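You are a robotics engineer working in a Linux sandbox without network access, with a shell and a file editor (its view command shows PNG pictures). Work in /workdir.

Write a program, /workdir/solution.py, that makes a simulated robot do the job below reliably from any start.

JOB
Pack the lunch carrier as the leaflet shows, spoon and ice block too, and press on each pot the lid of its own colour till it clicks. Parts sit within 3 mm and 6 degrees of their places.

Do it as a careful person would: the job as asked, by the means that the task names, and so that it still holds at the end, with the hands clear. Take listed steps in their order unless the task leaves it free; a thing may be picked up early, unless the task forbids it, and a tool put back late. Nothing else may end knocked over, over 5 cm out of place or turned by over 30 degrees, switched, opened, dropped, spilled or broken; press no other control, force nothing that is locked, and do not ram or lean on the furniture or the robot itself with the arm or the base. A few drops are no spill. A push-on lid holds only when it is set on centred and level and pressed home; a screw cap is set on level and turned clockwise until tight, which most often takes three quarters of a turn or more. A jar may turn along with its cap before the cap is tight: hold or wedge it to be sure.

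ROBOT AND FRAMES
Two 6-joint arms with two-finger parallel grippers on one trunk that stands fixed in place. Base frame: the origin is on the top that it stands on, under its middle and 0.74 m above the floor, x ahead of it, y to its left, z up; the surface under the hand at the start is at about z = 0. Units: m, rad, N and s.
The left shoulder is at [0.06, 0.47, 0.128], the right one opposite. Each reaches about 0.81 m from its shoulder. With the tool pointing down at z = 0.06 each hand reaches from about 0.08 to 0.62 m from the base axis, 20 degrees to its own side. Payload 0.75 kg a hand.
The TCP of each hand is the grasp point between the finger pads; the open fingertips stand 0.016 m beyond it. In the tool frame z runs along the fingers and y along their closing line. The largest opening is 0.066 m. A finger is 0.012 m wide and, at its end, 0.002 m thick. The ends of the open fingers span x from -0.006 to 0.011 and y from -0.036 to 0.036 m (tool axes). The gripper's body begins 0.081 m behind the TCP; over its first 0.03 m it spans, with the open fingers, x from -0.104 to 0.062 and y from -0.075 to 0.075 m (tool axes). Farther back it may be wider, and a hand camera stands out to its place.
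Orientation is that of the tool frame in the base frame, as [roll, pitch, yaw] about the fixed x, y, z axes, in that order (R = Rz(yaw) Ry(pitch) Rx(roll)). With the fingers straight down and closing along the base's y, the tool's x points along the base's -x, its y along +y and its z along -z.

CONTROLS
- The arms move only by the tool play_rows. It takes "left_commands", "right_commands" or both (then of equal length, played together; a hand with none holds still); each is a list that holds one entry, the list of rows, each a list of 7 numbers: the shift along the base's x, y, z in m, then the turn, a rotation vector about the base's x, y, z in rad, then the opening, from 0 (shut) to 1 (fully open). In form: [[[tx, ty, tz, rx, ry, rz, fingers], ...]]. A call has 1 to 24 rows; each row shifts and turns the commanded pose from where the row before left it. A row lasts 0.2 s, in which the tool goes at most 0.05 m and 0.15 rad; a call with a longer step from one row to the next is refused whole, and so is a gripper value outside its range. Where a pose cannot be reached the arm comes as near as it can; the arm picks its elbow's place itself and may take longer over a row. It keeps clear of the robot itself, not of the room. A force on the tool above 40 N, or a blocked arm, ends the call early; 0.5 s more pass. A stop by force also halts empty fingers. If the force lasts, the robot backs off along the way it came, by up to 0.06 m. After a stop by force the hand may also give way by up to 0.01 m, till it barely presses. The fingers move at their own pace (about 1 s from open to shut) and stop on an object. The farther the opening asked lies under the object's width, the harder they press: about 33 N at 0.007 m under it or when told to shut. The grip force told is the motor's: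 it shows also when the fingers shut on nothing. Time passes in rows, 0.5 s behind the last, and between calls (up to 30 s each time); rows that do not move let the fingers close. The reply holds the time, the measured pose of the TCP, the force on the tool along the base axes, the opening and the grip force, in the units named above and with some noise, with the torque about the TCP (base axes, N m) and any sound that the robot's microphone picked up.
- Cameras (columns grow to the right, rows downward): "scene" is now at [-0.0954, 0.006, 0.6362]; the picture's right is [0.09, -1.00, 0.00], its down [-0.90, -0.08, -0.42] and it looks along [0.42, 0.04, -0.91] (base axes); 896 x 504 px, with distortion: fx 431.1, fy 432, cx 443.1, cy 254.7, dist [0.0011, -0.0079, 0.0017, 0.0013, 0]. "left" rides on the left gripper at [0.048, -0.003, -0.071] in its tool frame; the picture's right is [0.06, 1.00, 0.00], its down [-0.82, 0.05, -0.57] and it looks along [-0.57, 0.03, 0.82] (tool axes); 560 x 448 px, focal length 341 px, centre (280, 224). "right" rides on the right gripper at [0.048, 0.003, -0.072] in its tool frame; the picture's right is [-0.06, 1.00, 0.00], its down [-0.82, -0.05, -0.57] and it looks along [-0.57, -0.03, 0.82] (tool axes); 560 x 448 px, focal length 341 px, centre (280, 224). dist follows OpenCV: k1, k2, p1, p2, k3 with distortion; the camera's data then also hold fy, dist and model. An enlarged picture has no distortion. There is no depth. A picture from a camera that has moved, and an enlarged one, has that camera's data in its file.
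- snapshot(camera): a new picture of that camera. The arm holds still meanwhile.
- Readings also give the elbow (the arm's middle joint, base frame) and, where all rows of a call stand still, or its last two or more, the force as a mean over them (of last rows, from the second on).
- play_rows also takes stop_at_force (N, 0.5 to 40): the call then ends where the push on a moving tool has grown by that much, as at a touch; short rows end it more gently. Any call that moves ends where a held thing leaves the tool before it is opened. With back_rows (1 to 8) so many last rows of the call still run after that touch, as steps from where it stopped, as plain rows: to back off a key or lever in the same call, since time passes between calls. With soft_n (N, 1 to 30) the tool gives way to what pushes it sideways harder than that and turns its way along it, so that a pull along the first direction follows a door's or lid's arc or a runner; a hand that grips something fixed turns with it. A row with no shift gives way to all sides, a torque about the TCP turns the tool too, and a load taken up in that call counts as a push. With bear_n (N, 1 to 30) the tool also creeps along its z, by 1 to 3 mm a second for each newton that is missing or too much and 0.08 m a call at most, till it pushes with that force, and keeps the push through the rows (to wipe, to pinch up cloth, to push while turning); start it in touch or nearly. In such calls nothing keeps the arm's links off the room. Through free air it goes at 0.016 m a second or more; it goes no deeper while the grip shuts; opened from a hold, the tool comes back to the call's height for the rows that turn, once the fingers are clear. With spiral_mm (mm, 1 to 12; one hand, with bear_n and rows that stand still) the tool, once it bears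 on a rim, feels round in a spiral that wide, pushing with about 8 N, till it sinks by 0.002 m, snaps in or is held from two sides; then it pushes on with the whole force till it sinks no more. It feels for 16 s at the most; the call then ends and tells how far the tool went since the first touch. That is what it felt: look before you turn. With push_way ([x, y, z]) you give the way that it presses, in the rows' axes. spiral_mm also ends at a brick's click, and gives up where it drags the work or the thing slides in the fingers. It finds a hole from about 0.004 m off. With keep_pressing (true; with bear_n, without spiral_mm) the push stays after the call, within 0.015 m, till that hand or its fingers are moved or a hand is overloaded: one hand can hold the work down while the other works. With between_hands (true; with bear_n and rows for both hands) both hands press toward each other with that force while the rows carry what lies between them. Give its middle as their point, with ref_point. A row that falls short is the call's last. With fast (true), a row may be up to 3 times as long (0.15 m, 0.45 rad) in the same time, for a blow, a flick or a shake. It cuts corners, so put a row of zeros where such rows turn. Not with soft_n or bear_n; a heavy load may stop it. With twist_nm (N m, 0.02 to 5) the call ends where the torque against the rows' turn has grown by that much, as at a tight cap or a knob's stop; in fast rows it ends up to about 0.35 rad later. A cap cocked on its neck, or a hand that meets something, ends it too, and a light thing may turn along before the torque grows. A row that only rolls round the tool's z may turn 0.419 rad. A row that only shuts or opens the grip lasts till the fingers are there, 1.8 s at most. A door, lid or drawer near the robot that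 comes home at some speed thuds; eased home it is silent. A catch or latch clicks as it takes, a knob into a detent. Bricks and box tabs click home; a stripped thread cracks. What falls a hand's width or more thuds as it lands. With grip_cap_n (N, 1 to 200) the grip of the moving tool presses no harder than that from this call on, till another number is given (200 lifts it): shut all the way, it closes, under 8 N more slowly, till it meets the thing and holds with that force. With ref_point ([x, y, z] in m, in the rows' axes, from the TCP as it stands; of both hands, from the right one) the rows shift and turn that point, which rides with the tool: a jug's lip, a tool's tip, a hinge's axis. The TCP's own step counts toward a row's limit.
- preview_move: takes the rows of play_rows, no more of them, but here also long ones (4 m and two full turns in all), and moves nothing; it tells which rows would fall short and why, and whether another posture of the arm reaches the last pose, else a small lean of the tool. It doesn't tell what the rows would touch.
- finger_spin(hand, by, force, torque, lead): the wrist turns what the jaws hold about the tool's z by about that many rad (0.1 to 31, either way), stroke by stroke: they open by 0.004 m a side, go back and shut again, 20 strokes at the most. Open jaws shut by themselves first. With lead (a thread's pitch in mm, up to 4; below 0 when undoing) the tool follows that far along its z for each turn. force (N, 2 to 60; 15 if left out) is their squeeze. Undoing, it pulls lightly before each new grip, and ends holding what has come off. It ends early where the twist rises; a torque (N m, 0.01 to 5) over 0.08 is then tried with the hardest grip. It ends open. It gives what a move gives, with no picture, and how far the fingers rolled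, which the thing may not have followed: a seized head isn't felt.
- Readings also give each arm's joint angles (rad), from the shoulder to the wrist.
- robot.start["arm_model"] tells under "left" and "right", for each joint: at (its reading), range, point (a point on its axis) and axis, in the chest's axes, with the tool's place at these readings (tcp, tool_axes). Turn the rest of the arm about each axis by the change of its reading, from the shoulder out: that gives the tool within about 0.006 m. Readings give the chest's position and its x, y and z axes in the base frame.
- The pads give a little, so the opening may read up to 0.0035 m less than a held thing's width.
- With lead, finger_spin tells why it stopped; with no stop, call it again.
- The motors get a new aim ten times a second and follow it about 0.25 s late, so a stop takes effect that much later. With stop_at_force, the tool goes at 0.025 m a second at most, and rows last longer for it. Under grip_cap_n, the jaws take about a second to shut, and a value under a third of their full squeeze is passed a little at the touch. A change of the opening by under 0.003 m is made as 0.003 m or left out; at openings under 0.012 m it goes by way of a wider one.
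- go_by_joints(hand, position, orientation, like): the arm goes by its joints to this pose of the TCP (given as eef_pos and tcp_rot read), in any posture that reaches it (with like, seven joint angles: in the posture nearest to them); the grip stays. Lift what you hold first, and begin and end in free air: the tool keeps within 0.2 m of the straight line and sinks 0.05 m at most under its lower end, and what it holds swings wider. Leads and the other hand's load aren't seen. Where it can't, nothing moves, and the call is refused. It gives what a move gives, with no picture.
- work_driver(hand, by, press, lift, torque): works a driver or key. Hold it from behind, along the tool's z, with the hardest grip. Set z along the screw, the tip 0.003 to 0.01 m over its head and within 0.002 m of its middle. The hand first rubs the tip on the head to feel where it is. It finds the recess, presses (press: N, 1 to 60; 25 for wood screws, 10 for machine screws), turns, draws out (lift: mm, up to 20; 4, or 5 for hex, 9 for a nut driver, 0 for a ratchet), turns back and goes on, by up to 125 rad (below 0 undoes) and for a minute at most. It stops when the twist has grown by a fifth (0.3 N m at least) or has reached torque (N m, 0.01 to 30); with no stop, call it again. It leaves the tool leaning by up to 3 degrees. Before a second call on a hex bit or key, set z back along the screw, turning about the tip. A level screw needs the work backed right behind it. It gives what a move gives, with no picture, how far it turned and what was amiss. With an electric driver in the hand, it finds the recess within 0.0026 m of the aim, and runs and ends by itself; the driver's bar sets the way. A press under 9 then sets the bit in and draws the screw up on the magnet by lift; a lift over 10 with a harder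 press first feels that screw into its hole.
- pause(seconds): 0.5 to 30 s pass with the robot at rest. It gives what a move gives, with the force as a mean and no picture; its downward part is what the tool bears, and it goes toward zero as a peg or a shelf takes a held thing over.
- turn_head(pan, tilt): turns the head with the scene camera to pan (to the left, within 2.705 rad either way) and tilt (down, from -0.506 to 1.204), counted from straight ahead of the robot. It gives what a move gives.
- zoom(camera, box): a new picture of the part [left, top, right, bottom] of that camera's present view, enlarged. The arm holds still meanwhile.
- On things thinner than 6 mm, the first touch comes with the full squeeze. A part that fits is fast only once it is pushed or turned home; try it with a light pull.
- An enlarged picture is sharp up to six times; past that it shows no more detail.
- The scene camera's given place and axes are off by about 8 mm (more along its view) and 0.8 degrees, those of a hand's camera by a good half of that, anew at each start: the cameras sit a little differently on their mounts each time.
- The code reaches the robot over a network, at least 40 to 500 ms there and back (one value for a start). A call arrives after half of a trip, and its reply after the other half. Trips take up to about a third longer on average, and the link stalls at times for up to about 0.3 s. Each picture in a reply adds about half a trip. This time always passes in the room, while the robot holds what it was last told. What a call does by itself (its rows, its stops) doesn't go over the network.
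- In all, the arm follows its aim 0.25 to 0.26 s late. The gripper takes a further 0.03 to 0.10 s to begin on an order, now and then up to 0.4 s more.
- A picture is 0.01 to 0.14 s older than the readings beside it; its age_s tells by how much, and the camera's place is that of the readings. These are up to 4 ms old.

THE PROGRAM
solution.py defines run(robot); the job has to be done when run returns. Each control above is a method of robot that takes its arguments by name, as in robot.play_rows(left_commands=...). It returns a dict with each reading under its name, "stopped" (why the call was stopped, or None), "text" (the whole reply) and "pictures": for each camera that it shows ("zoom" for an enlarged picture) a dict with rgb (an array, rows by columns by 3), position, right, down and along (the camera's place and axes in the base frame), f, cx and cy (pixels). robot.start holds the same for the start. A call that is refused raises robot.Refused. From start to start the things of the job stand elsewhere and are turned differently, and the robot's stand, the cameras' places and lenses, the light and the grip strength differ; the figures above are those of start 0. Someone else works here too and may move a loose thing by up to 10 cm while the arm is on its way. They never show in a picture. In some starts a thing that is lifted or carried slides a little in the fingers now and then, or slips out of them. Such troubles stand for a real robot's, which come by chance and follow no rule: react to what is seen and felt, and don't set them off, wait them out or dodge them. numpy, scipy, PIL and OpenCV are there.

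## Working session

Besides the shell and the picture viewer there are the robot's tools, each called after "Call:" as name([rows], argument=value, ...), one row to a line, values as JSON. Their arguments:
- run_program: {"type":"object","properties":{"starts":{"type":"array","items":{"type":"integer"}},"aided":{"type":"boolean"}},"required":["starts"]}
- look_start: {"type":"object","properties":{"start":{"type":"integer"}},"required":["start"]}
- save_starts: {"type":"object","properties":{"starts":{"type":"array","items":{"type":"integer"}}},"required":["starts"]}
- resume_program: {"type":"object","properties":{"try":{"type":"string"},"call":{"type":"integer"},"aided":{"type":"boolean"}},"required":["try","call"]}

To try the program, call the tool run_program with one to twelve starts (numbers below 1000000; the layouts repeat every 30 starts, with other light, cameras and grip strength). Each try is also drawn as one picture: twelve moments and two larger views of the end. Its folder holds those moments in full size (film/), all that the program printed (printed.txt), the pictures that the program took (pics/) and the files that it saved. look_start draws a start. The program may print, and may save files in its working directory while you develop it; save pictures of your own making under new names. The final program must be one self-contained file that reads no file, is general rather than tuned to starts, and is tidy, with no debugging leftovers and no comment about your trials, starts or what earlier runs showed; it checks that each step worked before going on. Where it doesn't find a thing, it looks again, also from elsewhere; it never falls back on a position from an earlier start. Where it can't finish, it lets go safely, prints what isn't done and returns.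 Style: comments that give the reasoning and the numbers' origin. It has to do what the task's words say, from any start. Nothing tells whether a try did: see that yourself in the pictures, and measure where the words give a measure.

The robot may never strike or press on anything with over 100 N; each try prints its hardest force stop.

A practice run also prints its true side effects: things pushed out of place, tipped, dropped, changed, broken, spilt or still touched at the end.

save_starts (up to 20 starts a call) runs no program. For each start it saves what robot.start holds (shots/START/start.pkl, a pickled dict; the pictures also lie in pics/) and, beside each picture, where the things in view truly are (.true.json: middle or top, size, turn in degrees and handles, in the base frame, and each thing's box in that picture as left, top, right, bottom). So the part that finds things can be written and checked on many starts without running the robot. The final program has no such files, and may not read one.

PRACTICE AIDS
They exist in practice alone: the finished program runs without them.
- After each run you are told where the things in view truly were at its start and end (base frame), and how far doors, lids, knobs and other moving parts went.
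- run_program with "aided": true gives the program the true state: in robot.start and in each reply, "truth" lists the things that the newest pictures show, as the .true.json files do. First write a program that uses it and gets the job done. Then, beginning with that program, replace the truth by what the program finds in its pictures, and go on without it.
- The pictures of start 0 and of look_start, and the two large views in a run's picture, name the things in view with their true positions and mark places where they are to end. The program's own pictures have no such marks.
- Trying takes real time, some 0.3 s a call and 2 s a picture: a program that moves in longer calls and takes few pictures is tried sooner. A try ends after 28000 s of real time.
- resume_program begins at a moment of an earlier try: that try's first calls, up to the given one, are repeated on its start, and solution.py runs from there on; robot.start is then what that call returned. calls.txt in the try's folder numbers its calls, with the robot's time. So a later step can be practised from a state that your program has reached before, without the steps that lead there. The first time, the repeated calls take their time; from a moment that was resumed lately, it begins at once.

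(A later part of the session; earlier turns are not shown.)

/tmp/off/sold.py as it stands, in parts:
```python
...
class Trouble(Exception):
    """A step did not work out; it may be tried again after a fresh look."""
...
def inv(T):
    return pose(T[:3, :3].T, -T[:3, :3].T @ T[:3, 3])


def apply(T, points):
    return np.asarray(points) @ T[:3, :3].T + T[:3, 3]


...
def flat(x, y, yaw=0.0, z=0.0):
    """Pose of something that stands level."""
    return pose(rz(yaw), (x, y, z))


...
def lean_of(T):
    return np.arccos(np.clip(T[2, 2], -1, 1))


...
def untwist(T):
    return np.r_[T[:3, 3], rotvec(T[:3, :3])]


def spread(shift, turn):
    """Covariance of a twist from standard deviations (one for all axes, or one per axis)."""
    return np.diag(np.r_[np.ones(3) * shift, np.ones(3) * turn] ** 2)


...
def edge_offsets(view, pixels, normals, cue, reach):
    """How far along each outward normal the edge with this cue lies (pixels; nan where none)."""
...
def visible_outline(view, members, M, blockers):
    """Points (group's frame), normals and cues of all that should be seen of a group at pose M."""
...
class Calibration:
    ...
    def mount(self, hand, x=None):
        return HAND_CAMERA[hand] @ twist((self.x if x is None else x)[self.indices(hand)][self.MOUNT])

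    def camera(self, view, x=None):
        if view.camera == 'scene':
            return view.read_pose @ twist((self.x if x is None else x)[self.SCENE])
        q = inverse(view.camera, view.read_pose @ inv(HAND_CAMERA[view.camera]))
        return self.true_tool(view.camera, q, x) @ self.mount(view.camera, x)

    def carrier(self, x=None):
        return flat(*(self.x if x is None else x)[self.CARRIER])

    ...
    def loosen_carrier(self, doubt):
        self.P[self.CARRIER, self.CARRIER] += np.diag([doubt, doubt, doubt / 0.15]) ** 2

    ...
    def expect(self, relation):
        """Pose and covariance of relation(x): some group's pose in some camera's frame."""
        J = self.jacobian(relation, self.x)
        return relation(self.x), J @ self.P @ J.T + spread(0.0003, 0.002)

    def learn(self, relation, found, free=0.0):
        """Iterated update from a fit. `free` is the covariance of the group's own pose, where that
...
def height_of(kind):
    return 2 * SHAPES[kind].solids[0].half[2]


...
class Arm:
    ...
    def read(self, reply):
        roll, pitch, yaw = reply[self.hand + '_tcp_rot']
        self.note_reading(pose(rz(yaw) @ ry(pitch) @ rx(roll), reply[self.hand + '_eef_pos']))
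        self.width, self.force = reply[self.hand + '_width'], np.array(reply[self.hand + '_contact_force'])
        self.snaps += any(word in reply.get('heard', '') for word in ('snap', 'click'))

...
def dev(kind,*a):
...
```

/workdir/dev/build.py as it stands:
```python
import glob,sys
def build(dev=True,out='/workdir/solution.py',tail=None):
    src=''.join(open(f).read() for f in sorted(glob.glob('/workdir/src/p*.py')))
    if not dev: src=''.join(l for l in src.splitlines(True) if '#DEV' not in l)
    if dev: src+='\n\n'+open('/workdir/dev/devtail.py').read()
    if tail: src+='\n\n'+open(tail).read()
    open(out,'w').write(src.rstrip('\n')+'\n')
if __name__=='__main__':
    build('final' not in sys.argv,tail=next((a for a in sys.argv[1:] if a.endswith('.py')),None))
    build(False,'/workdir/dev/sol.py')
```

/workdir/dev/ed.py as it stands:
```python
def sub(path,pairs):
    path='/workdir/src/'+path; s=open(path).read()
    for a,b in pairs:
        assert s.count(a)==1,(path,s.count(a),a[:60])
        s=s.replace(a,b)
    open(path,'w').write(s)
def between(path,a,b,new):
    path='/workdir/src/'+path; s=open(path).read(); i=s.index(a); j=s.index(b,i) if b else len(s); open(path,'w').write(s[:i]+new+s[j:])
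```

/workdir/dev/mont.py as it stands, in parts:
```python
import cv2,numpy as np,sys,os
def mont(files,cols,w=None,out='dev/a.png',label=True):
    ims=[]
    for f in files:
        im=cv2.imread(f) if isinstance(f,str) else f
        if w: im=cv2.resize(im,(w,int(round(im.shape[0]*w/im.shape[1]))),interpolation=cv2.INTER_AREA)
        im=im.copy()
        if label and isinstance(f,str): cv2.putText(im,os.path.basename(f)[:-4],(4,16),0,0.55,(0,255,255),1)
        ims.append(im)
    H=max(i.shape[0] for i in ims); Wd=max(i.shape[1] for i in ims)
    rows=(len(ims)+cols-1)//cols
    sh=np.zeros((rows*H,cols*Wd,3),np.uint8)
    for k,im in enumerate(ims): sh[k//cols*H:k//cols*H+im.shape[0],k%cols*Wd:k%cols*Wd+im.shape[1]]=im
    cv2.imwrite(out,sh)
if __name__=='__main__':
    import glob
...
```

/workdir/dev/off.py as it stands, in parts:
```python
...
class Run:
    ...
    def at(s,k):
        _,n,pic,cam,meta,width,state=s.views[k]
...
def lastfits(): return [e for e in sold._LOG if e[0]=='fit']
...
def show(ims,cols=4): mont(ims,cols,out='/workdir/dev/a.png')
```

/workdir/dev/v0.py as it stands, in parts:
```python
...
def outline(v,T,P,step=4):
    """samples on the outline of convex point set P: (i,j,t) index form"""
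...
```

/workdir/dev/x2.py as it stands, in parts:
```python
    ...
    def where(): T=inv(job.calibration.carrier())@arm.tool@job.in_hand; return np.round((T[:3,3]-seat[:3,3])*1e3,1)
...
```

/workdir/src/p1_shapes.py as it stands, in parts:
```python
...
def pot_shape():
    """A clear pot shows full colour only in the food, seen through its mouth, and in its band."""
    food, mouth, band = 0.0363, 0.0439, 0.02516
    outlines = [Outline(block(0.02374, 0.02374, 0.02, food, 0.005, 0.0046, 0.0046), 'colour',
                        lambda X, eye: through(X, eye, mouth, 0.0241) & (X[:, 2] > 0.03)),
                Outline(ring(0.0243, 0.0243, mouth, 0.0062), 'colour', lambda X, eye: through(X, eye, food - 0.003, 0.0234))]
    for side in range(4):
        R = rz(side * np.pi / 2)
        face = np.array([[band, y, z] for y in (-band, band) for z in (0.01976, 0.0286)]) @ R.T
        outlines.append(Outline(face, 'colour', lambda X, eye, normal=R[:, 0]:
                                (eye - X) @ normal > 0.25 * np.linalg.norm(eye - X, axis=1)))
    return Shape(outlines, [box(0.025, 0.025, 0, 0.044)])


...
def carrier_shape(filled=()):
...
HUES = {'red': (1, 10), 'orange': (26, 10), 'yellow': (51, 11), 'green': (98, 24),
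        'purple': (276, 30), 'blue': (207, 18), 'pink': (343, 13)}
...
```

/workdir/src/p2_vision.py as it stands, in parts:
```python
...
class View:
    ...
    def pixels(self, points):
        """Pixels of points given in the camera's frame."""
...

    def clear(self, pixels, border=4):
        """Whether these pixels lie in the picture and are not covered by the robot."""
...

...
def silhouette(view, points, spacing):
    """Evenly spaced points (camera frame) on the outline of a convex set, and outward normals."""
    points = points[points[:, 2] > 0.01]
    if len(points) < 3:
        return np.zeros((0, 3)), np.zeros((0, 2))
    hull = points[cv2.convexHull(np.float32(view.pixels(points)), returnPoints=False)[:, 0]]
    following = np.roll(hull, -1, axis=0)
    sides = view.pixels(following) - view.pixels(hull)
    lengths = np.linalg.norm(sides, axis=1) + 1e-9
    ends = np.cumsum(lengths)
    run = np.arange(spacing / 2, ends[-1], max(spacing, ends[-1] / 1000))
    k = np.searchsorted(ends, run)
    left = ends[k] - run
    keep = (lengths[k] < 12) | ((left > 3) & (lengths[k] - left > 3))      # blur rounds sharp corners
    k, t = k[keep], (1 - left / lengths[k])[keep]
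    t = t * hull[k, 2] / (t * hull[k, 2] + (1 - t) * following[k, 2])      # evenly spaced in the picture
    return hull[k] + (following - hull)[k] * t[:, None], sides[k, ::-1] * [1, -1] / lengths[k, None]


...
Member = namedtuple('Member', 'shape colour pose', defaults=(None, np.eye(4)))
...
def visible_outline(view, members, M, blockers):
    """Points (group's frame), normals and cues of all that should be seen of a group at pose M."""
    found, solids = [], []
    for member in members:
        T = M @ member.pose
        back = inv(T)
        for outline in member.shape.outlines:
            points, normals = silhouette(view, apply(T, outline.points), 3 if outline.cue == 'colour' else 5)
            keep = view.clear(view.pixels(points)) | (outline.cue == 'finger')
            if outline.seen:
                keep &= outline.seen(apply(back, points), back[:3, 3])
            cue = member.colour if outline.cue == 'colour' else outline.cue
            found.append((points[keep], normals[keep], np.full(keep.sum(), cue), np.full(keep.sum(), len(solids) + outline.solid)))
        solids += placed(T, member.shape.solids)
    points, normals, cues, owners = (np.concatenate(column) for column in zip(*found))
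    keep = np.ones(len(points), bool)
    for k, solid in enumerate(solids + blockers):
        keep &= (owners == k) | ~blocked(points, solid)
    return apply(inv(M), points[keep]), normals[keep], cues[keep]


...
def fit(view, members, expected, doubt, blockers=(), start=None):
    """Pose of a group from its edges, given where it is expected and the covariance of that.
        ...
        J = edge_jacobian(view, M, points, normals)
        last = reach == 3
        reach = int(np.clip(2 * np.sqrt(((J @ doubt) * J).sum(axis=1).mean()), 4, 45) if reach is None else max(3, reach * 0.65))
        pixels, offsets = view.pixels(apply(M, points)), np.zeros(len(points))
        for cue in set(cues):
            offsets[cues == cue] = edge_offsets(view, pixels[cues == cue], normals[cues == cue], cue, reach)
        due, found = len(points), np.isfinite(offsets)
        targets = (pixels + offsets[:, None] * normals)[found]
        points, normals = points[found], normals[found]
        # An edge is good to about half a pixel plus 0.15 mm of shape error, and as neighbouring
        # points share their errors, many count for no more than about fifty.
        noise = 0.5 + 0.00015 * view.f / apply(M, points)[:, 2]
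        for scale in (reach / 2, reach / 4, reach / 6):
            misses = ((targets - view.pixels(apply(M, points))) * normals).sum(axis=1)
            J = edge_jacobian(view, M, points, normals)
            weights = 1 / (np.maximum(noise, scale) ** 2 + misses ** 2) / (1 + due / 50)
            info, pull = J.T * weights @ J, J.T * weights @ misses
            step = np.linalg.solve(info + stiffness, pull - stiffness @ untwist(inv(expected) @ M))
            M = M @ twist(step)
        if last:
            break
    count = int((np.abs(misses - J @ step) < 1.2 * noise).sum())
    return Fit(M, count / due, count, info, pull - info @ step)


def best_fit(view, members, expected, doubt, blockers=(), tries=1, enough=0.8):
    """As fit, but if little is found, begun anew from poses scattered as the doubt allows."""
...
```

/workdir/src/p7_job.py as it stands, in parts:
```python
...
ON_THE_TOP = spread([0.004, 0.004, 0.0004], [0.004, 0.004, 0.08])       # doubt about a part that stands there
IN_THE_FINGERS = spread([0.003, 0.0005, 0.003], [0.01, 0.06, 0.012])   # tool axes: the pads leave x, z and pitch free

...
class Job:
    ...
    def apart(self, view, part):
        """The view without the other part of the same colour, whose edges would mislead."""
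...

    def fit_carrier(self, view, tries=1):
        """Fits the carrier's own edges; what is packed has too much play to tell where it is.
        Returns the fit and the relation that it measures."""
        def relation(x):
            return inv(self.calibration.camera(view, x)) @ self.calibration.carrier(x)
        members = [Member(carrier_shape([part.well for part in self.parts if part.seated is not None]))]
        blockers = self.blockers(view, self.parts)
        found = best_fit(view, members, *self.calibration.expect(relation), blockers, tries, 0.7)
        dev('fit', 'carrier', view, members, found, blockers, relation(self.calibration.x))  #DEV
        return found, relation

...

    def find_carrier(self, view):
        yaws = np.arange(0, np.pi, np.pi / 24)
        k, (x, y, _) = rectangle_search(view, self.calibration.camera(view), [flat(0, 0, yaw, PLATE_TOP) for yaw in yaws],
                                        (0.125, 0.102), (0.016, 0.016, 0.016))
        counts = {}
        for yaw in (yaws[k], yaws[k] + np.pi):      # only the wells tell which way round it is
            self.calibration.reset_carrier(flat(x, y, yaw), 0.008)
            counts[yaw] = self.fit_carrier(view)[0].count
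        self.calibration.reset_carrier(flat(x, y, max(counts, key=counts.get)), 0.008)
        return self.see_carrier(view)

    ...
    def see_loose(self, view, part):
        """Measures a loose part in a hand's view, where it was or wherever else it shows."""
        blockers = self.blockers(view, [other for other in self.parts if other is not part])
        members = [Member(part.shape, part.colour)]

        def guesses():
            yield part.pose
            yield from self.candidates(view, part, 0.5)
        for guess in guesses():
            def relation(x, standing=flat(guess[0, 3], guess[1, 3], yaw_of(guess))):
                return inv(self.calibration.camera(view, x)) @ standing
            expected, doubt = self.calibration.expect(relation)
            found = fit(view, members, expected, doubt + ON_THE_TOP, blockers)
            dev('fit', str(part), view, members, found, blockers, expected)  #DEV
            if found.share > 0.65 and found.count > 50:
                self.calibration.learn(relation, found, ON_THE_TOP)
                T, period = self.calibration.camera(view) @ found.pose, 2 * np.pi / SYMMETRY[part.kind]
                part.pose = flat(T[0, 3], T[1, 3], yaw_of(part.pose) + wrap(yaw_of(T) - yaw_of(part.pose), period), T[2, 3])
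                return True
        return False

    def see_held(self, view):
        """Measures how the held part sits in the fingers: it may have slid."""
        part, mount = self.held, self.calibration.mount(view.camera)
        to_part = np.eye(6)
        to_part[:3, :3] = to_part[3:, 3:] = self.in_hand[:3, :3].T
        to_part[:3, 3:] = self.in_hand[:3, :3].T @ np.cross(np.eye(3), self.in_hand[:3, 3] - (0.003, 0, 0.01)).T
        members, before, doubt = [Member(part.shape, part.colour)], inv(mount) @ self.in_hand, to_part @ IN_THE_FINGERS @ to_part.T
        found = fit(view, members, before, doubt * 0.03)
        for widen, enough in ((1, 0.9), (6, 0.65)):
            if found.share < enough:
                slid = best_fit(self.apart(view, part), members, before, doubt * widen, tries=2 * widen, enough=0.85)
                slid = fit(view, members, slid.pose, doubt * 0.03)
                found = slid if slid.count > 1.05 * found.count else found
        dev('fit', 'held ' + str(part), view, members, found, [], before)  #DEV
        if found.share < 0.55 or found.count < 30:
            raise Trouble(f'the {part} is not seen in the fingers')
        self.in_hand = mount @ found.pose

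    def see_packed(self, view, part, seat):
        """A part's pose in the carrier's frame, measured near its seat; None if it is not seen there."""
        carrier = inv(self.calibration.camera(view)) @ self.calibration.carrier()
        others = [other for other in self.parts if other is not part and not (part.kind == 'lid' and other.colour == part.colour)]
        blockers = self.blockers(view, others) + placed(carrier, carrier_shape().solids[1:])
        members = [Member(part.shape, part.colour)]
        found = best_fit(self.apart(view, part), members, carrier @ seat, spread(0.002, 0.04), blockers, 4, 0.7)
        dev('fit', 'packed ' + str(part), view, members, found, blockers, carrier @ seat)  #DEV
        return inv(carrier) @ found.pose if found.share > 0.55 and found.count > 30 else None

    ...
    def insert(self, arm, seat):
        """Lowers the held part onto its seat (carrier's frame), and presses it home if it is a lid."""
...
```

View /workdir/dev/a.png

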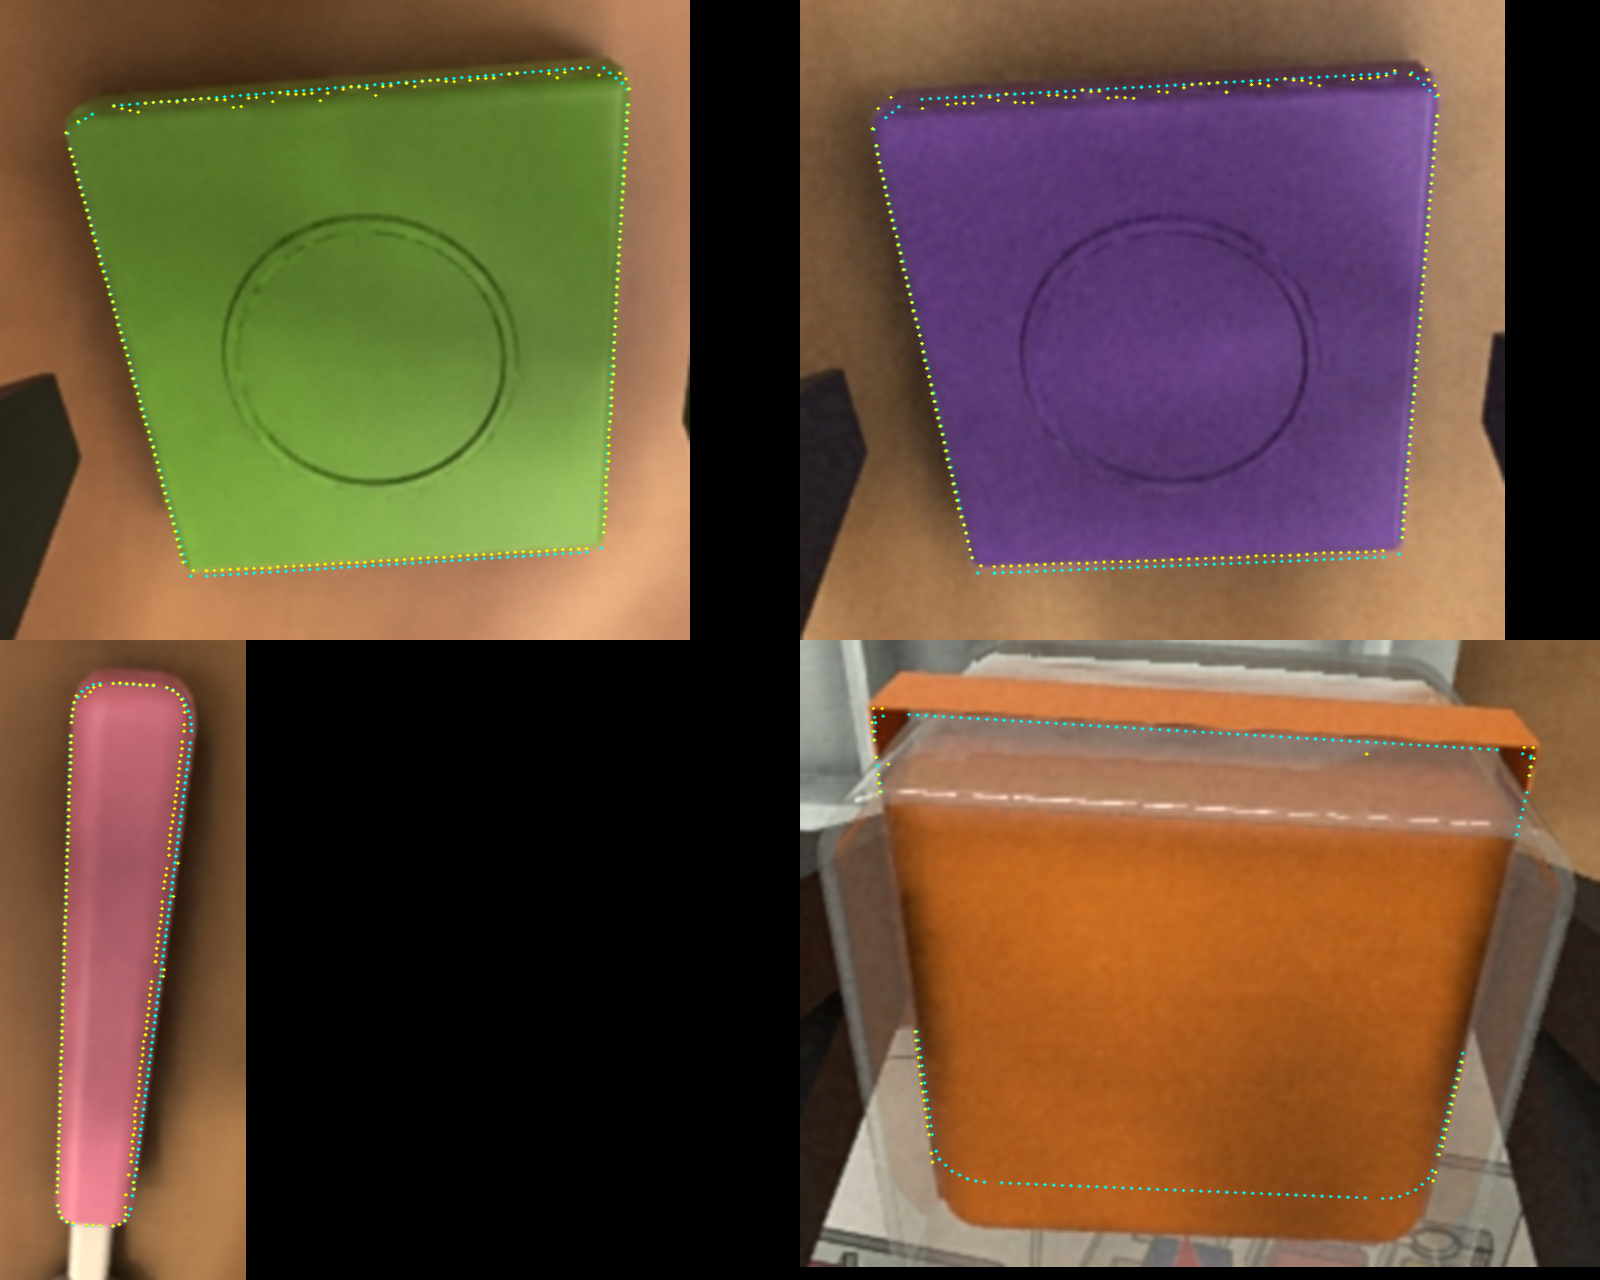

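```bash
cd /workdir; python - <<'EOF'
import sys; sys.path.insert(0,'dev')
from ed import *
sub('p1_shapes.py',[("> 0.25 * np.linalg.norm(eye - X, axis=1)))","> 0.1 * np.linalg.norm(eye - X, axis=1)))")])
sub('p2_vision.py',[('''    points = points[points[:, 2] > 0.01]
    if len(points) < 3:
        return np.zeros((0, 3)), np.zeros((0, 2))
''','''    ahead, behind = points[points[:, 2] > 0.02], points[points[:, 2] <= 0.02][:, None]
    cut = behind + (ahead - behind) * (0.02 - behind[..., 2:]) / (ahead - behind)[..., 2:]
    points = np.vstack([ahead, cut.reshape(-1, 3)])
    if len(points) < 3:
        return np.zeros((0, 3)), np.zeros((0, 2))
'''),("run = np.arange(spacing / 2, ends[-1], max(spacing, ends[-1] / 1000))","run = np.arange(spacing / 2, ends[-1], spacing)"),
('''            keep = view.clear(view.pixels(points)) | (outline.cue == 'finger')
            if outline.seen:
                keep &= outline.seen(apply(back, points), back[:3, 3])
''','''            keep = view.clear(view.pixels(points)) | (outline.cue == 'finger')
            if outline.seen:
                keep[keep] = outline.seen(apply(back, points[keep]), back[:3, 3])
'''),
("        points, normals = points[found], normals[found]\n","        points, normals, cues = points[found], normals[found], cues[found]\n"),
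("    count = int((np.abs(misses - J @ step) < 1.2 * noise).sum())\n","    # A coloured part's shaded side fades into its shadow; but little else could pass for its edge.\n    count = int((np.abs(misses - J @ step) < np.where(np.isin(cues, list(HUES)), 2.0, 1.2) * noise).sum())\n")])
between('p7_job.py','    def fit_carrier(','    def find_carrier(','''    def carrier_members(self):
        """Only its own edges count: what is packed has too much play to tell where it is."""
        return [Member(carrier_shape([part.well for part in self.parts if part.seated is not None]))]

    def see_carrier(self, view):
        """Learns from a view of the carrier, and tells how many points of its edges were found."""
        def relation(x):
            return inv(self.calibration.camera(view, x)) @ self.calibration.carrier(x)
        self.calibration.loosen_carrier(0.0003)
        members, blockers = self.carrier_members(), self.blockers(view, self.parts)
        expected, doubt = self.calibration.expect(relation)
        found = best_fit(view, members, expected, doubt, blockers, 8)
        if found.share < 0.8:
            # It is light and may have been nudged. To believe that takes a clearly better fit.
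            nudged = best_fit(view, members, expected, doubt + spread([0.005, 0.005, 0], [0, 0, 0.033]), blockers, 16)
            if nudged.count * nudged.share > max(45, 1.3 * found.count * found.share):
                found = nudged
                self.calibration.loosen_carrier(0.005)
        dev('fit', 'carrier', view, members, found, blockers, expected)  #DEV
        if found.share < 0.5 or found.count < 30:
            return 0
        self.calibration.learn(relation, found)
        return found.count

''')
between('p7_job.py','        members, before, doubt = [Member(part.shape','    def see_packed(','''        members, before, doubt = [Member(part.shape, part.colour)], inv(mount) @ self.in_hand, to_part @ IN_THE_FINGERS @ to_part.T
        found = fit(view, members, before, doubt * 0.03)
        for widen, enough in ((1, 0.9), (9, 0.7)):
            if found.share < enough:
                slid = best_fit(self.apart(view, part), members, before, doubt * widen, (), 12, 0.92)
                slid = fit(view, members, slid.pose, doubt * 0.03)
                found = slid if slid.count > 1.08 * found.count else found
        dev('fit', 'held ' + str(part), view, members, found, [], before)  #DEV
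        if found.share < 0.55 or found.count < 30:
            raise Trouble(f'the {part} is not seen in the fingers')
        self.in_hand = mount @ found.pose

''')
sub('p7_job.py',[("found = fit(view, members, expected, doubt + ON_THE_TOP, blockers)","found = best_fit(self.apart(view, part), members, expected, doubt + ON_THE_TOP, blockers, 6, 0.9)"),
("[0.01, 0.06, 0.012])","[0.01, 0.04, 0.012])")])
EOF
cat > dev/t_log.py <<'EOF'
"""re-run the hand-camera measurements of logged runs against the truth"""
import sys; sys.path.insert(0,'/workdir/dev')
from off import *
import glob,collections
NAME={'orange pot':'carrot pot','green pot':'pea pot','purple pot':'plum pot','yellow pot':'mango pot','red pot':'beetroot pot','blue ice block':'ice block','pink spoon':'feeding spoon'}
def tname(p): return NAME.get(str(p),f'{p.colour} pot lid')
def centre(p,T): return apply(T,[[-.0258,0,.006] if p.kind=='spoon' else [0,0,height_of(p.kind)/2]])[0]
def truth_at(r,k):
    t={}
    for n in range(max(1,r.views[k][1]-3),r.views[k][1]+1):
        T=r.calls[n][4].get('truth') or [] if n in r.calls else []
        t.update({x['name']:x for x in (T['things'] if isinstance(T,dict) else T)})
    return t
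if __name__=='__main__':
  S=collections.defaultdict(list)
  for d in sorted(glob.glob('/workdir/runs/'+sys.argv[1]+'*')):
    r=Run(d.split('/')[-1]); last=(-9,None)
    for k,fs in r.fits.items():
        if r.views[k][3]=='scene': continue
        for kind in sys.argv[2:]:
            e=[e for e in fs if (e[2].startswith('held') if kind=='held' else e[2]=='carrier' if kind=='carrier' else e[2].split()[0] in HUES)]
            if not e: continue
            j,v=r.at(k); tr=truth_at(r,k); tag=f'{r.name[-2:]}:{k}'
            if kind=='carrier':
                if j.held:
                    try: j.see_held(v)
                    except Trouble: pass
                n=j.see_carrier(v); f=lastfits()[-1]; dd=untwist(inv(f[8])@f[7]); S[kind].append((f[5],n,np.hypot(*dd[:2])*1e3))
                if n and (np.hypot(*dd[:2])>.003 or f[5]<.6): print(tag,'carrier',f'{f[5]:.2f} n{f[6]}',np.round(dd*1e3,1),'old',round(e[-1][5],2))
                continue
            p=next(p for p in j.parts if e[0][2].endswith(str(p)))
            if kind=='held':
                if k-last[0]==1: j.in_hand=last[1]
                try: j.see_held(v); ok=True
                except Trouble: ok=False
                last=k,j.in_hand; T=j.calibration.camera(v)@inv(j.calibration.mount(v.camera))@j.in_hand
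            else: ok=j.see_loose(v,p); T=p.pose
            f=lastfits()[-1]; t=tr.get(tname(p))
            if not t: continue
            err=(centre(p,T)-t['centre'])*1e3; dt=np.degrees(lean_of(T))-t['tilt']; S[kind+p.kind].append((f[5],*err,dt))
            if not ok or f[5]<.72 or abs(dt)>2.2 or np.hypot(*err[:2])>4.5: print(tag,kind,p,ok,f'{f[5]:.2f} n{f[6]}',np.round(err,1),round(dt,1))
  for k,a in S.items(): a=np.array(a); print(k,len(a),'p5',np.round(np.percentile(a,5,axis=0),2),'med',np.round(np.median(a,0),2),'p95',np.round(np.percentile(a,95,axis=0),2))
EOF
time python dev/t_log.py 012 held loose
```

```text
t1:6 loose orange pot True 0.96 n167 [-19.7   3.3  -0.3] 0.0
t1:7 loose orange pot True 0.93 n166 [-19.9   3.3   0.2] 0.0
t1:8 held orange pot True 0.99 n128 [-19.5  12.8  -0.2] -0.4
t1:9 held orange pot True 0.96 n125 [-19.5  12.   -0.7] 0.5
t1:14 loose green pot True 0.75 n156 [-18.3   8.3  -0. ] 0.0
t1:15 loose green pot True 0.83 n241 [-14.3   5.3  -0. ] 0.0
t1:16 held green pot True 0.95 n324 [-12.6   6.6  -0.3] 0.6
t1:17 loose green pot True 0.88 n191 [-12.1   6.4  -0.1] 0.0
t1:18 loose green pot False 0.60 n127 [-12.1   6.4  -0.2] 0.0
t1:19 loose green pot False 0.61 n178 [-14.2   3.3   0. ] 0.0
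t1:20 held green pot True 0.89 n288 [-13.7   5.9  -0. ] -0.4
t1:21 held green pot True 0.95 n309 [-13.2   5.5  -0.4] -0.7
t1:23 loose purple pot True 0.80 n158 [-17.7   6.1  -0. ] 0.0
t1:24 loose purple pot True 0.90 n260 [-14.8   4.3  -0.5] 0.0
t1:25 held purple pot True 0.96 n324 [-12.3   7.1   0.5] -0.1
t1:26 loose purple pot True 0.88 n191 [-11.8   6.8  -0.1] 0.0
t1:27 loose purple pot False 0.57 n118 [-11.7   6.7  -0.2] 0.0
t1:28 loose purple pot False 0.60 n171 [-13.9   4.1  -0.1] 0.0
t1:29 held purple pot True 0.83 n267 [-11.3   5.3   0. ] 0.5
t1:30 held purple pot True 0.88 n282 [-12.1   5.9   0.1] 0.3
t1:32 loose yellow pot True 0.98 n184 [-13.7   3.   -0.1] 0.0
t1:33 loose yellow pot True 0.99 n285 [-13.7   2.4   0.1] 0.0
t1:34 held yellow pot True 0.97 n327 [-12.6   1.    2. ] 0.2
t1:35 held yellow pot True 0.97 n331 [-13.7   2.2   1. ] -0.1
t1:37 loose red pot True 0.92 n204 [-12.6   1.4   0.1] 0.0
t1:38 loose red pot True 0.98 n306 [-13.3   0.8   0.3] 0.0
t1:39 held red pot True 0.97 n314 [-13.3   5.9   0. ] -0.2
t1:40 loose red pot True 0.85 n182 [-11.9   5.9  -0.4] 0.0
t1:41 loose red pot True 0.99 n204 [-13.7   3.9  -0. ] 0.0
t1:42 loose red pot True 0.97 n277 [-13.8   3.6   0.1] 0.0
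t1:43 held red pot True 0.91 n296 [-13.    5.7   0.4] -0.5
t1:44 held red pot True 0.91 n297 [-12.5   4.2   0.3] -0.5
t1:46 loose orange lid True 0.77 n127 [-12.3   3.7  -0.2] 0.0
t1:47 loose orange lid True 1.00 n235 [-10.7   2.6  -0.2] 0.0
t1:48 held orange lid True 1.00 n226 [-13.8   5.8  -0. ] -0.6
t1:49 held orange lid True 0.80 n180 [-13.2   5.2   0.7] -0.1
t1:51 loose green lid True 0.81 n142 [-12.7   5.1  -0.4] 0.0
t1:52 loose green lid True 0.87 n201 [-12.8   5.4  -0.2] 0.0
t1:54 loose green lid True 0.73 n119 [-12.1   5.   -0.3] 0.0
t1:55 loose green lid True 0.89 n211 [-12.4   5.1  -0.2] 0.0
t1:56 held green lid True 0.97 n216 [-12.4   6.8  -0.5] 0.9
t1:57 held green lid True 0.95 n211 [-12.3   6.1  -0.6] -0.2
t1:59 loose purple lid True 0.90 n149 [-9.7  3.3 -0.3] 0.0
t1:60 loose purple lid True 1.00 n234 [-9.6  3.3 -0.3] 0.0
t1:61 held purple lid True 1.00 n227 [-12.7   5.7  -0.2] 0.0
t1:62 held purple lid True 0.99 n224 [-13.1   5.1   0.5] -0.6
t1:64 loose yellow lid True 1.00 n166 [-10.9   5.   -0.2] 0.0
t1:65 loose yellow lid True 1.00 n231 [-10.8   5.   -0.4] 0.0
t1:66 held yellow lid True 0.95 n202 [-13.5   5.9  -0.5] 1.4
t1:67 held yellow lid True 0.95 n204 [-13.4   7.6   0. ] 0.2
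t1:69 loose red lid True 0.99 n163 [-11.3   5.8  -0.3] 0.0
t1:70 loose red lid True 0.99 n229 [-11.3   5.8  -0.3] 0.0
t1:71 held red lid True 0.80 n174 [-13.6   4.8   0. ] 0.2
t1:72 held red lid True 0.99 n215 [-13.5   5.8   0.5] -0.7
t1:74 loose pink spoon True 0.97 n140 [-10.4   5.5  -0.2] 0.0
t1:75 loose pink spoon True 0.98 n164 [-9.6  6.8 -0. ] 0.0
t1:76 held pink spoon True 1.00 n141 [-12.7   4.6   0.3] -0.2
t1:77 held pink spoon True 1.00 n138 [-13.8   4.9  -0.4] -0.3
t1:82 loose blue ice block True 0.98 n112 [-14.1   3.6   0.2] 0.0
t1:83 loose blue ice block True 0.79 n119 [-14.6   3.4   0.2] 0.0
t1:84 held blue ice block True 1.00 n141 [-13.    5.6   0.7] 0.4
t1:85 held blue ice block True 0.99 n138 [-12.1   5.2   0. ] 0.3
t2:6 loose orange pot True 0.99 n209 [ 7.3 -5.   0.1] 0.0
t2:7 loose orange pot True 0.98 n278 [ 7.4 -4.7 -0.1] 0.0
t2:8 held orange pot True 0.90 n273 [ 4.7 -6.4  2.1] -0.2
t2:9 held orange pot True 0.93 n282 [ 6.1 -6.3  2. ] 0.3
t2:10 held orange pot True 0.93 n289 [ 5.5 -6.   0.7] 0.2
t2:14 held green pot True 0.98 n314 [ 3.  -7.1  1.3] -0.6
t2:15 held green pot True 0.95 n307 [ 2.5 -7.6  0.2] -0.0
t2:17 loose purple pot True 0.92 n112 [ 7.9 -1.4 -0.1] 0.0
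t2:18 loose purple pot True 0.90 n164 [ 7.2 -0.8  0.1] 0.0
t2:19 held purple pot True 0.72 n132 [ 0.  -8.   0.8] -0.3
t2:20 held purple pot True 0.93 n170 [ 0.8 -7.3 -0.3] -0.2
t2:22 loose yellow pot True 0.94 n185 [11.  -7.1  0.3] 0.0
t2:23 loose yellow pot True 0.99 n293 [11.  -7.   0.2] 0.0
t2:24 held yellow pot True 0.84 n278 [ 3.7 -4.1 -0. ] -0.6
t2:25 held yellow pot True 0.97 n311 [ 3.9 -4.2  0.9] -0.6
t2:27 loose red pot True 0.93 n195 [ 6.5 -5.6  0. ] 0.0
t2:28 loose red pot True 0.97 n292 [ 6.6 -5.6  0. ] 0.0
t2:30 held red pot True 0.97 n315 [ 2.9 -4.4  0.9] -0.5
t2:41 held orange lid True 0.90 n206 [ 2.9 -6.   0.6] 0.4
t2:42 held orange lid True 0.99 n224 [ 3.3 -5.1  0.4] 0.3
t2:46 held green lid True 0.96 n198 [ 2.8 -5.   1. ] -0.0
t2:47 held green lid True 0.99 n214 [ 1.9 -5.9  0.6] -0.5
t2:49 loose purple lid True 0.75 n124 [-2.1 -4.1 -0.5] 0.0
t2:57 held yellow lid True 0.74 n150 [ 2.3 -4.3 -0. ] -0.9
t2:60 loose yellow lid True 1.00 n155 [-0.2 -4.6 -0.3] 0.0
t2:67 held yellow lid True 0.77 n151 [ 3.7 -4.1 -0.3] -0.1
t2:68 held yellow lid True 0.76 n151 [ 3.1 -5.2  0.8] -0.3
t2:73 held red lid True 0.98 n205 [ 2.5 -4.3  0.5] 0.6
t2:82 held pink spoon True 1.00 n152 [ 3.1 -3.4 -1.1] -0.6
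t2:84 loose blue ice block True 1.00 n110 [ 9.2 -4.6 -0. ] 0.0
t2:85 loose blue ice block True 1.00 n151 [ 9.4 -4.3  0.1] 0.0
t2:87 held blue ice block True 0.93 n117 [ 2.  -4.1  0.2] -0.2
t3:8 held orange pot True 0.94 n291 [4.9 0.1 1.5] -0.6
t3:9 held orange pot True 0.93 n290 [5.5 0.6 1. ] 0.1
t3:11 loose green pot True 0.71 n139 [5.8 0.8 0. ] 0.0
t3:12 loose green pot True 0.67 n192 [5.3 0.4 0.1] 0.0
t3:13 held green pot True 0.68 n218 [ 4.4  2.3 -1.3] 0.3
t3:14 loose green pot True 0.67 n144 [ 4.9  1.3 -0.4] 0.0
t3:18 loose green pot True 0.98 n205 [5.9 0.  0.1] 0.0
t3:19 loose green pot True 0.88 n244 [5.9 0.2 0.1] 0.0
t3:20 held green pot True 0.94 n279 [6.3 2.5 0.6] -0.4
t3:21 held green pot True 0.94 n284 [7.  1.2 0.4] -0.2
t3:23 loose purple pot True 0.96 n186 [ 4.8 -0.1  0.2] 0.0
t3:25 held purple pot True 0.96 n287 [8.3 2.6 0.6] -0.0
t3:26 held purple pot True 0.94 n280 [8.2 2.7 0.5] -0.2
t3:28 loose yellow pot True 0.93 n189 [5.1 1.3 0.1] 0.0
t3:29 loose yellow pot True 0.98 n285 [5.2 1.6 0.1] 0.0
t3:30 held yellow pot True 0.81 n270 [ 6.6  2.2 -0.1] -0.6
t3:31 held yellow pot True 0.74 n243 [ 6.5  1.9 -0.1] 0.7
t3:33 loose red pot True 0.86 n170 [6.6 2.1 0. ] 0.0
t3:34 loose red pot True 0.89 n242 [6.5 2.2 0.1] 0.0
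t3:35 held red pot True 0.93 n277 [ 6.1  1.6 -0.6] -0.4
t3:36 held red pot True 0.94 n274 [6.9 2.2 0.4] -0.4
t3:38 loose orange lid True 1.00 n154 [ 6.6  1.3 -0.4] 0.0
t3:39 loose orange lid True 1.00 n216 [ 7.1  1.8 -0.2] 0.0
t3:40 held orange lid True 0.90 n184 [5.4 2.3 0.3] 0.2
t3:41 held orange lid True 0.91 n169 [4.9 1.  0.6] 0.2
t3:43 loose green lid True 1.00 n159 [ 6.7  1.1 -0.2] 0.0
t3:44 loose green lid True 0.76 n162 [ 7.   2.7 -0.4] 0.0
t3:45 held green lid True 0.75 n135 [5.3 2.1 0.9] 0.4
t3:46 held green lid True 0.73 n131 [5.7 1.4 0.3] -0.5
t3:48 loose purple lid True 0.75 n120 [ 6.3  1.3 -0.3] 0.0
t3:49 loose purple lid True 0.65 n142 [ 6.5  2.4 -0.3] 0.0
t3:51 loose purple lid True 0.78 n125 [ 6.3  1.4 -0.3] 0.0
t3:52 loose purple lid True 0.66 n149 [ 6.3  2.7 -0.3] 0.0
t3:54 loose purple lid True 0.78 n125 [ 6.4  1.9 -0.3] 0.0
t3:55 loose purple lid True 0.68 n148 [ 6.4  2.6 -0.4] 0.0
t3:57 loose yellow lid True 1.00 n160 [ 6.9  0.7 -0.2] 0.0
t3:58 loose yellow lid True 1.00 n220 [ 6.9  0.4 -0.2] 0.0
t3:59 held yellow lid True 0.97 n187 [ 4.7  1.6 -0.2] 0.4
t3:60 held yellow lid True 0.98 n195 [4.5 1.3 0.9] -0.8
t3:62 loose red lid True 1.00 n159 [ 6.8  2.7 -0.2] 0.0
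t3:63 loose red lid True 1.00 n229 [ 7.2  2.7 -0.3] 0.0
t3:64 held red lid True 0.95 n184 [4.8 1.3 0.2] 0.4
t3:65 held red lid True 1.00 n192 [5.6 1.6 0.1] -0.8
t3:67 loose pink spoon True 0.98 n137 [ 7.2  2.1 -0.1] 0.0
t3:68 loose pink spoon True 0.99 n177 [7.6 1.9 0. ] 0.0
t3:69 held pink spoon True 1.00 n153 [ 4.7  1.3 -1. ] 0.3
t3:70 held pink spoon True 1.00 n146 [ 5.7  2.4 -0.8] 0.5
t3:72 loose blue ice block True 0.84 n92 [ 4.4  2.3 -0.1] 0.0
t3:73 loose blue ice block True 0.75 n111 [ 4.7  2.2 -0.1] 0.0
t3:74 held blue ice block True 1.00 n143 [ 4.5  2.7 -0.9] 0.5
t3:75 loose blue ice block True 0.90 n103 [ 4.3  1.7 -0.1] 0.0
t3:78 held blue ice block True 0.99 n147 [5.1 2.2 0. ] -0.2
t3:79 held blue ice block True 0.98 n145 [5.4 2.  0.8] 0.2
t5:8 held orange pot True 0.95 n162 [ 5.2  5.1 -1. ] 0.2
t5:9 held orange pot True 0.98 n166 [ 5.7  5.1 -0.3] -0.7
t5:13 held green pot True 0.97 n268 [ 5.   2.8 -0. ] 0.1
t5:14 held green pot True 0.97 n270 [ 4.8  2.  -0.1] 0.9
t5:18 held purple pot True 0.94 n145 [ 6.5  1.4 -0.6] -3.2
t5:19 held purple pot True 0.92 n145 [5.9 1.7 0.2] -2.5
t5:23 held yellow pot True 0.97 n278 [5.  1.8 1.3] 0.6
t5:24 held yellow pot True 0.97 n272 [4.7 0.6 0.5] -0.7
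t5:28 held red pot True 0.92 n152 [6.  0.6 1.2] -0.4
t5:29 held red pot True 0.99 n164 [6.3 1.1 0.1] -0.4
t5:34 loose orange lid True 1.00 n169 [ 5.4  1.6 -0.2] 0.0
t5:35 loose orange lid True 1.00 n245 [ 5.5  1.7 -0.2] 0.0
t5:36 held orange lid True 1.00 n214 [4.5 2.6 1.5] 0.5
t5:39 loose green lid True 1.00 n177 [ 6.   0.2 -0.5] 0.0
t5:40 loose green lid True 1.00 n229 [ 5.7  0.3 -0.6] 0.0
t5:41 held green lid True 0.77 n166 [ 5.  -1.3 -1.1] -0.2
t5:43 held green lid True 0.99 n227 [ 5.2  0.1 -1.2] 0.1
t5:44 loose green lid True 1.00 n168 [ 5.5 -0.6 -0.4] 0.0
t5:45 loose green lid True 1.00 n171 [ 5.3 -0.5 -0.3] 0.0
t5:46 loose green lid True 1.00 n236 [ 5.3 -0.4 -0.6] 0.0
t5:47 held green lid True 0.76 n151 [ 5.2 -1.1 -0.4] -0.0
t5:49 held green lid True 1.00 n217 [ 5.7  0.2 -0.5] 0.4
t5:50 loose green lid True 1.00 n156 [ 5.6 -0.4 -0.3] 0.0
t5:51 loose green lid True 1.00 n170 [ 5.5 -0.3 -0.4] 0.0
t5:52 loose green lid True 0.99 n237 [ 5.3 -0.5 -0.6] 0.0
t5:53 held green lid True 0.78 n171 [ 5.5 -0.7 -0.7] 0.1
t5:55 held green lid True 0.99 n220 [ 5.1  0.2 -0.6] 0.3
t5:56 loose green lid True 1.00 n161 [ 5.2  0.3 -0.3] 0.0
t5:57 loose purple lid True 0.91 n155 [ 5.7  0.8 -0.2] 0.0
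t5:58 loose purple lid True 0.90 n220 [ 5.3  1.  -0.5] 0.0
t5:59 held purple lid True 0.95 n214 [ 5.9  0.6 -1.4] 0.1
t5:60 held purple lid True 0.95 n201 [ 5.7  1.1 -0.7] 0.7
t5:62 loose yellow lid True 0.99 n155 [4.7 2.  0. ] 0.0
t5:63 loose yellow lid True 1.00 n230 [ 4.6  2.3 -0.2] 0.0
t5:64 held yellow lid True 0.77 n162 [ 4.6 -0.3  0.1] -0.7
t5:66 held yellow lid True 1.00 n217 [6.1 1.3 0.2] 0.2
t5:67 loose yellow lid True 0.96 n144 [ 5.8  1.9 -0.1] 0.0
t5:68 loose yellow lid True 1.00 n161 [ 6.   1.8 -0.2] 0.0
t5:69 loose yellow lid True 1.00 n233 [ 5.7  1.8 -0.3] 0.0
t5:70 held yellow lid True 0.78 n169 [ 5.4 -0.2  0.3] -0.6
t5:72 held yellow lid True 1.00 n222 [5.6 1.4 0. ] -0.6
t5:73 loose yellow lid True 0.99 n159 [ 5.5  1.8 -0.2] 0.0
t5:74 loose yellow lid True 1.00 n161 [ 5.6  1.7 -0.2] 0.0
t5:75 loose yellow lid True 1.00 n227 [ 5.5  1.8 -0.4] 0.0
t5:76 held yellow lid True 0.77 n160 [5.5 0.2 0.4] 0.4
t5:78 held yellow lid True 1.00 n219 [5.6 0.6 0.2] 0.6
t5:79 loose yellow lid True 1.00 n161 [ 5.8  1.  -0.3] 0.0
t5:80 loose red lid True 0.85 n143 [4.9 2.2 0. ] 0.0
t5:81 loose red lid True 0.99 n234 [ 4.8  1.9 -0. ] 0.0
t5:82 held red lid True 1.00 n219 [ 4.7 -0.2  1.3] -0.0
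t5:83 held red lid True 1.00 n221 [ 5.6 -0.8  0.5] 0.0
t5:85 loose pink spoon True 1.00 n137 [ 5.1 -1.5 -0.2] 0.0
t5:86 loose pink spoon True 0.99 n175 [ 4.9 -1.4 -0.2] 0.0
t5:87 held pink spoon True 0.99 n138 [ 5.7 -1.7  0.8] -0.9
t5:88 held pink spoon True 0.99 n139 [ 5.2 -0.6  0.5] 0.6
t5:90 loose blue ice block True 1.00 n113 [ 4.8  1.1 -0.1] 0.0
t5:91 loose blue ice block True 1.00 n149 [ 4.5  1.4 -0.2] 0.0
t5:92 held blue ice block True 1.00 n127 [ 6. -0.  1.] -0.0
t5:93 held blue ice block True 0.98 n89 [6.2 0.1 1.9] -0.1
t5:94 held blue ice block True 0.92 n102 [ 5.6 -0.3  1.5] 1.3
t6:8 held orange pot True 0.92 n264 [-4.7 -0.6  0.4] 0.4
t6:9 held orange pot True 0.95 n269 [-5.5 -0.8  0.6] -0.3
t6:13 held green pot True 0.94 n272 [-5.1 -0.7  0.7] -0.1
t6:14 held green pot True 0.97 n275 [-5.  -0.5  0.2] -0.4
t6:31 held red pot True 0.97 n282 [-4.6 -1.3  0.1] 0.3
t6:36 held orange lid True 0.76 n160 [-4.6 -0.5  0.1] 0.2
t6:44 loose purple lid True 1.00 n134 [-4.5  0.8 -0.2] 0.0
t6:46 held purple lid True 0.77 n155 [-4.9 -0.1  0.6] 0.3
t6:47 held purple lid True 1.00 n201 [-4.9  0.1 -0.2] 0.6
t6:49 loose yellow lid True 1.00 n157 [-5.8  1.6 -0.4] 0.0
t6:50 loose yellow lid True 1.00 n226 [-4.5  1.1 -0.4] 0.0
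t6:51 held yellow lid True 0.98 n201 [-5.   0.  -0.2] -0.5
t6:52 held yellow lid True 0.95 n201 [-5.1  0.2 -0.4] -0.5
t6:54 loose red lid True 1.00 n151 [-5.6  1.3 -0.3] 0.0
t6:55 loose red lid True 1.00 n209 [-5.7  1.2 -0.3] 0.0
t6:57 held red lid True 0.75 n146 [-4.8 -1.1 -0.1] 0.3
t6:59 loose pink spoon True 0.92 n130 [-6.9  2.1 -0.2] 0.0
t6:60 loose pink spoon True 0.99 n174 [-6.   0.5 -0.1] 0.0
t6:61 held pink spoon True 1.00 n144 [-4.7  0.9  0.6] 0.2
t6:62 loose pink spoon True 1.00 n140 [-4.4  1.4 -0. ] 0.0
t6:63 loose pink spoon True 0.91 n117 [-4.9  0.3 -0.1] 0.0
t6:64 loose pink spoon False 0.61 n95 [-4.9  0.3 -0.1] 0.0
t6:66 loose pink spoon True 0.91 n116 [-4.7  0.6 -0.1] 0.0
t6:67 loose pink spoon True 0.70 n122 [-4.8  0.9 -0.4] 0.0
t6:69 loose pink spoon True 0.92 n117 [-4.6  0.4 -0.1] 0.0
t6:70 loose pink spoon True 0.68 n119 [-4.8  0.7 -0.4] 0.0
t6:74 held blue ice block True 0.99 n124 [-4.5 -0.7  0.4] -0.4
t7:11 loose green pot True 0.71 n135 [ 2.3 -2.1 -0.1] 0.0
t7:12 loose green pot True 0.68 n187 [ 3.6 -1.5  0.2] 0.0
t7:21 loose yellow pot False 0.00 n0 [ -1.5 -75.6   0. ] 0.0
loosepot 76 p5 [  0.61 -15.57  -5.59  -0.33   0.  ] med [ 0.93  2.14 -0.03  0.02  0.  ] p95 [0.99 7.31 6.38 0.19 0.  ]
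heldpot 67 p5 [  0.8  -13.56  -6.86  -0.61  -0.7 ] med [ 0.95  2.34  0.43  0.19 -0.17] p95 [0.98 6.76 6.38 1.47 0.62]
looselid 89 p5 [  0.75 -11.82  -3.54  -0.66   0.  ] med [ 1.    3.39  0.96 -0.32  0.  ] p95 [ 1.    6.85  5.04 -0.04  0.  ]
heldlid 70 p5 [  0.75 -13.45  -5.03  -0.67  -0.7 ] med [0.95 2.4  0.04 0.11 0.04] p95 [1.   5.69 5.89 0.99 0.74]
loosespoon 31 p5 [ 0.69 -8.24 -3.05 -0.34  0.  ] med [ 0.99  0.68 -0.28 -0.09  0.  ] p95 [1.   6.15 3.77 0.08 0.  ]
heldspoon 17 p5 [  0.98 -12.95  -3.41  -1.04  -0.71] med [ 1.    2.56 -0.62 -0.42  0.  ] p95 [1.   5.66 4.68 0.65 0.63]
looseice block 15 p5 [  0.78 -14.23  -4.38  -0.15   0.  ] med [0.98 4.15 1.08 0.03 0.  ] p95 [1.   9.22 3.46 0.24 0.  ]
heldice block 14 p5 [  0.93 -12.42  -4.13  -0.72  -0.81] med [ 0.99  3.31 -0.15  0.31 -0.08] p95 [1.   6.05 5.36 1.67 0.74]
real	0m25.362s
user	0m25.176s
sys	0m0.171s
```

```bash
cd /workdir; python - <<'EOF'
s=open('dev/t_log.py').read()
s=s.replace("err=(centre(p,T)-t['centre'])*1e3;","c=tr['lunch carrier']; err=(apply(inv(j.calibration.carrier()),centre(p,T))-apply(inv(flat(*c['centre'][:2],np.radians(c['yaw']))),t['centre']))*1e3;")
s=s.replace("if not ok or f[5]<.72 or abs(dt)>2.2 or np.hypot(*err[:2])>4.5: print","if not ok or f[5]<.7 or abs(dt)>2.2 or (kind=='held' and np.hypot(*err[:2])>3.5 and np.linalg.norm((T-j.calibration.carrier())[:2,3])<.13): print")
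open('dev/t_log.py','w').write(s)
EOF
cat > /tmp/t3.py <<'EOF'
import sys; sys.path.insert(0,'/workdir/dev')
from off import *
ims=[]
for a in sys.argv[1:]:
    name,k=a.split(':'); k=int(k)
    r=Run(name.replace('_','_start')); j,v=r.at(k); e=[e for e in r.fits[k] if e[2]!='carrier'][0]; part=next(p for p in j.parts if e[2].endswith(str(p)))
    j.see_held(v) if 'held' in e[2] else j.see_loose(v,part)
    M=lastfits()[-1][7]
    P,n,c=visible_outline(v,[Member(part.shape,part.colour)],M,[]); px=v.pixels(apply(M,P)); o=edge_offsets(v,px,n,part.colour,4)
    x0,y0=np.maximum(px.min(0)-25,0).astype(int); x1,y1=(px.max(0)+25).astype(int); sc=min(520/(x1-x0),480/(y1-y0))
    im=cv2.resize(np.uint8(np.clip(v.rgb[y0:y1,x0:x1]*1.3,0,255))[...,::-1],None,fx=sc,fy=sc,interpolation=cv2.INTER_CUBIC); im=np.ascontiguousarray(im)
    for p,nn,oo in zip(px,n,o):
        f=lambda q:tuple(np.round(((q-[x0,y0]+.5)*sc-.5)*16).astype(int))
        cv2.circle(im,f(p),16,(255,255,0) if np.isfinite(oo) else (0,0,255),-1,cv2.LINE_AA,4)
        if np.isfinite(oo): cv2.circle(im,f(p+nn*oo),16,(0,255,255),-1,cv2.LINE_AA,4)
    o=np.zeros((480,520,3),np.uint8); o[:im.shape[0],:im.shape[1]]=im[:480,:520]; cv2.putText(o,f'{a} {lastfits()[-1][5]:.2f}',(2,470),0,.5,(255,255,255),1); ims.append(o)
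show(ims,3)
EOF
python /tmp/t3.py 012_1:18 012_1:28 012_3:12 012_3:13 012_5:18 012_2:19
```

```text
(no output)
```

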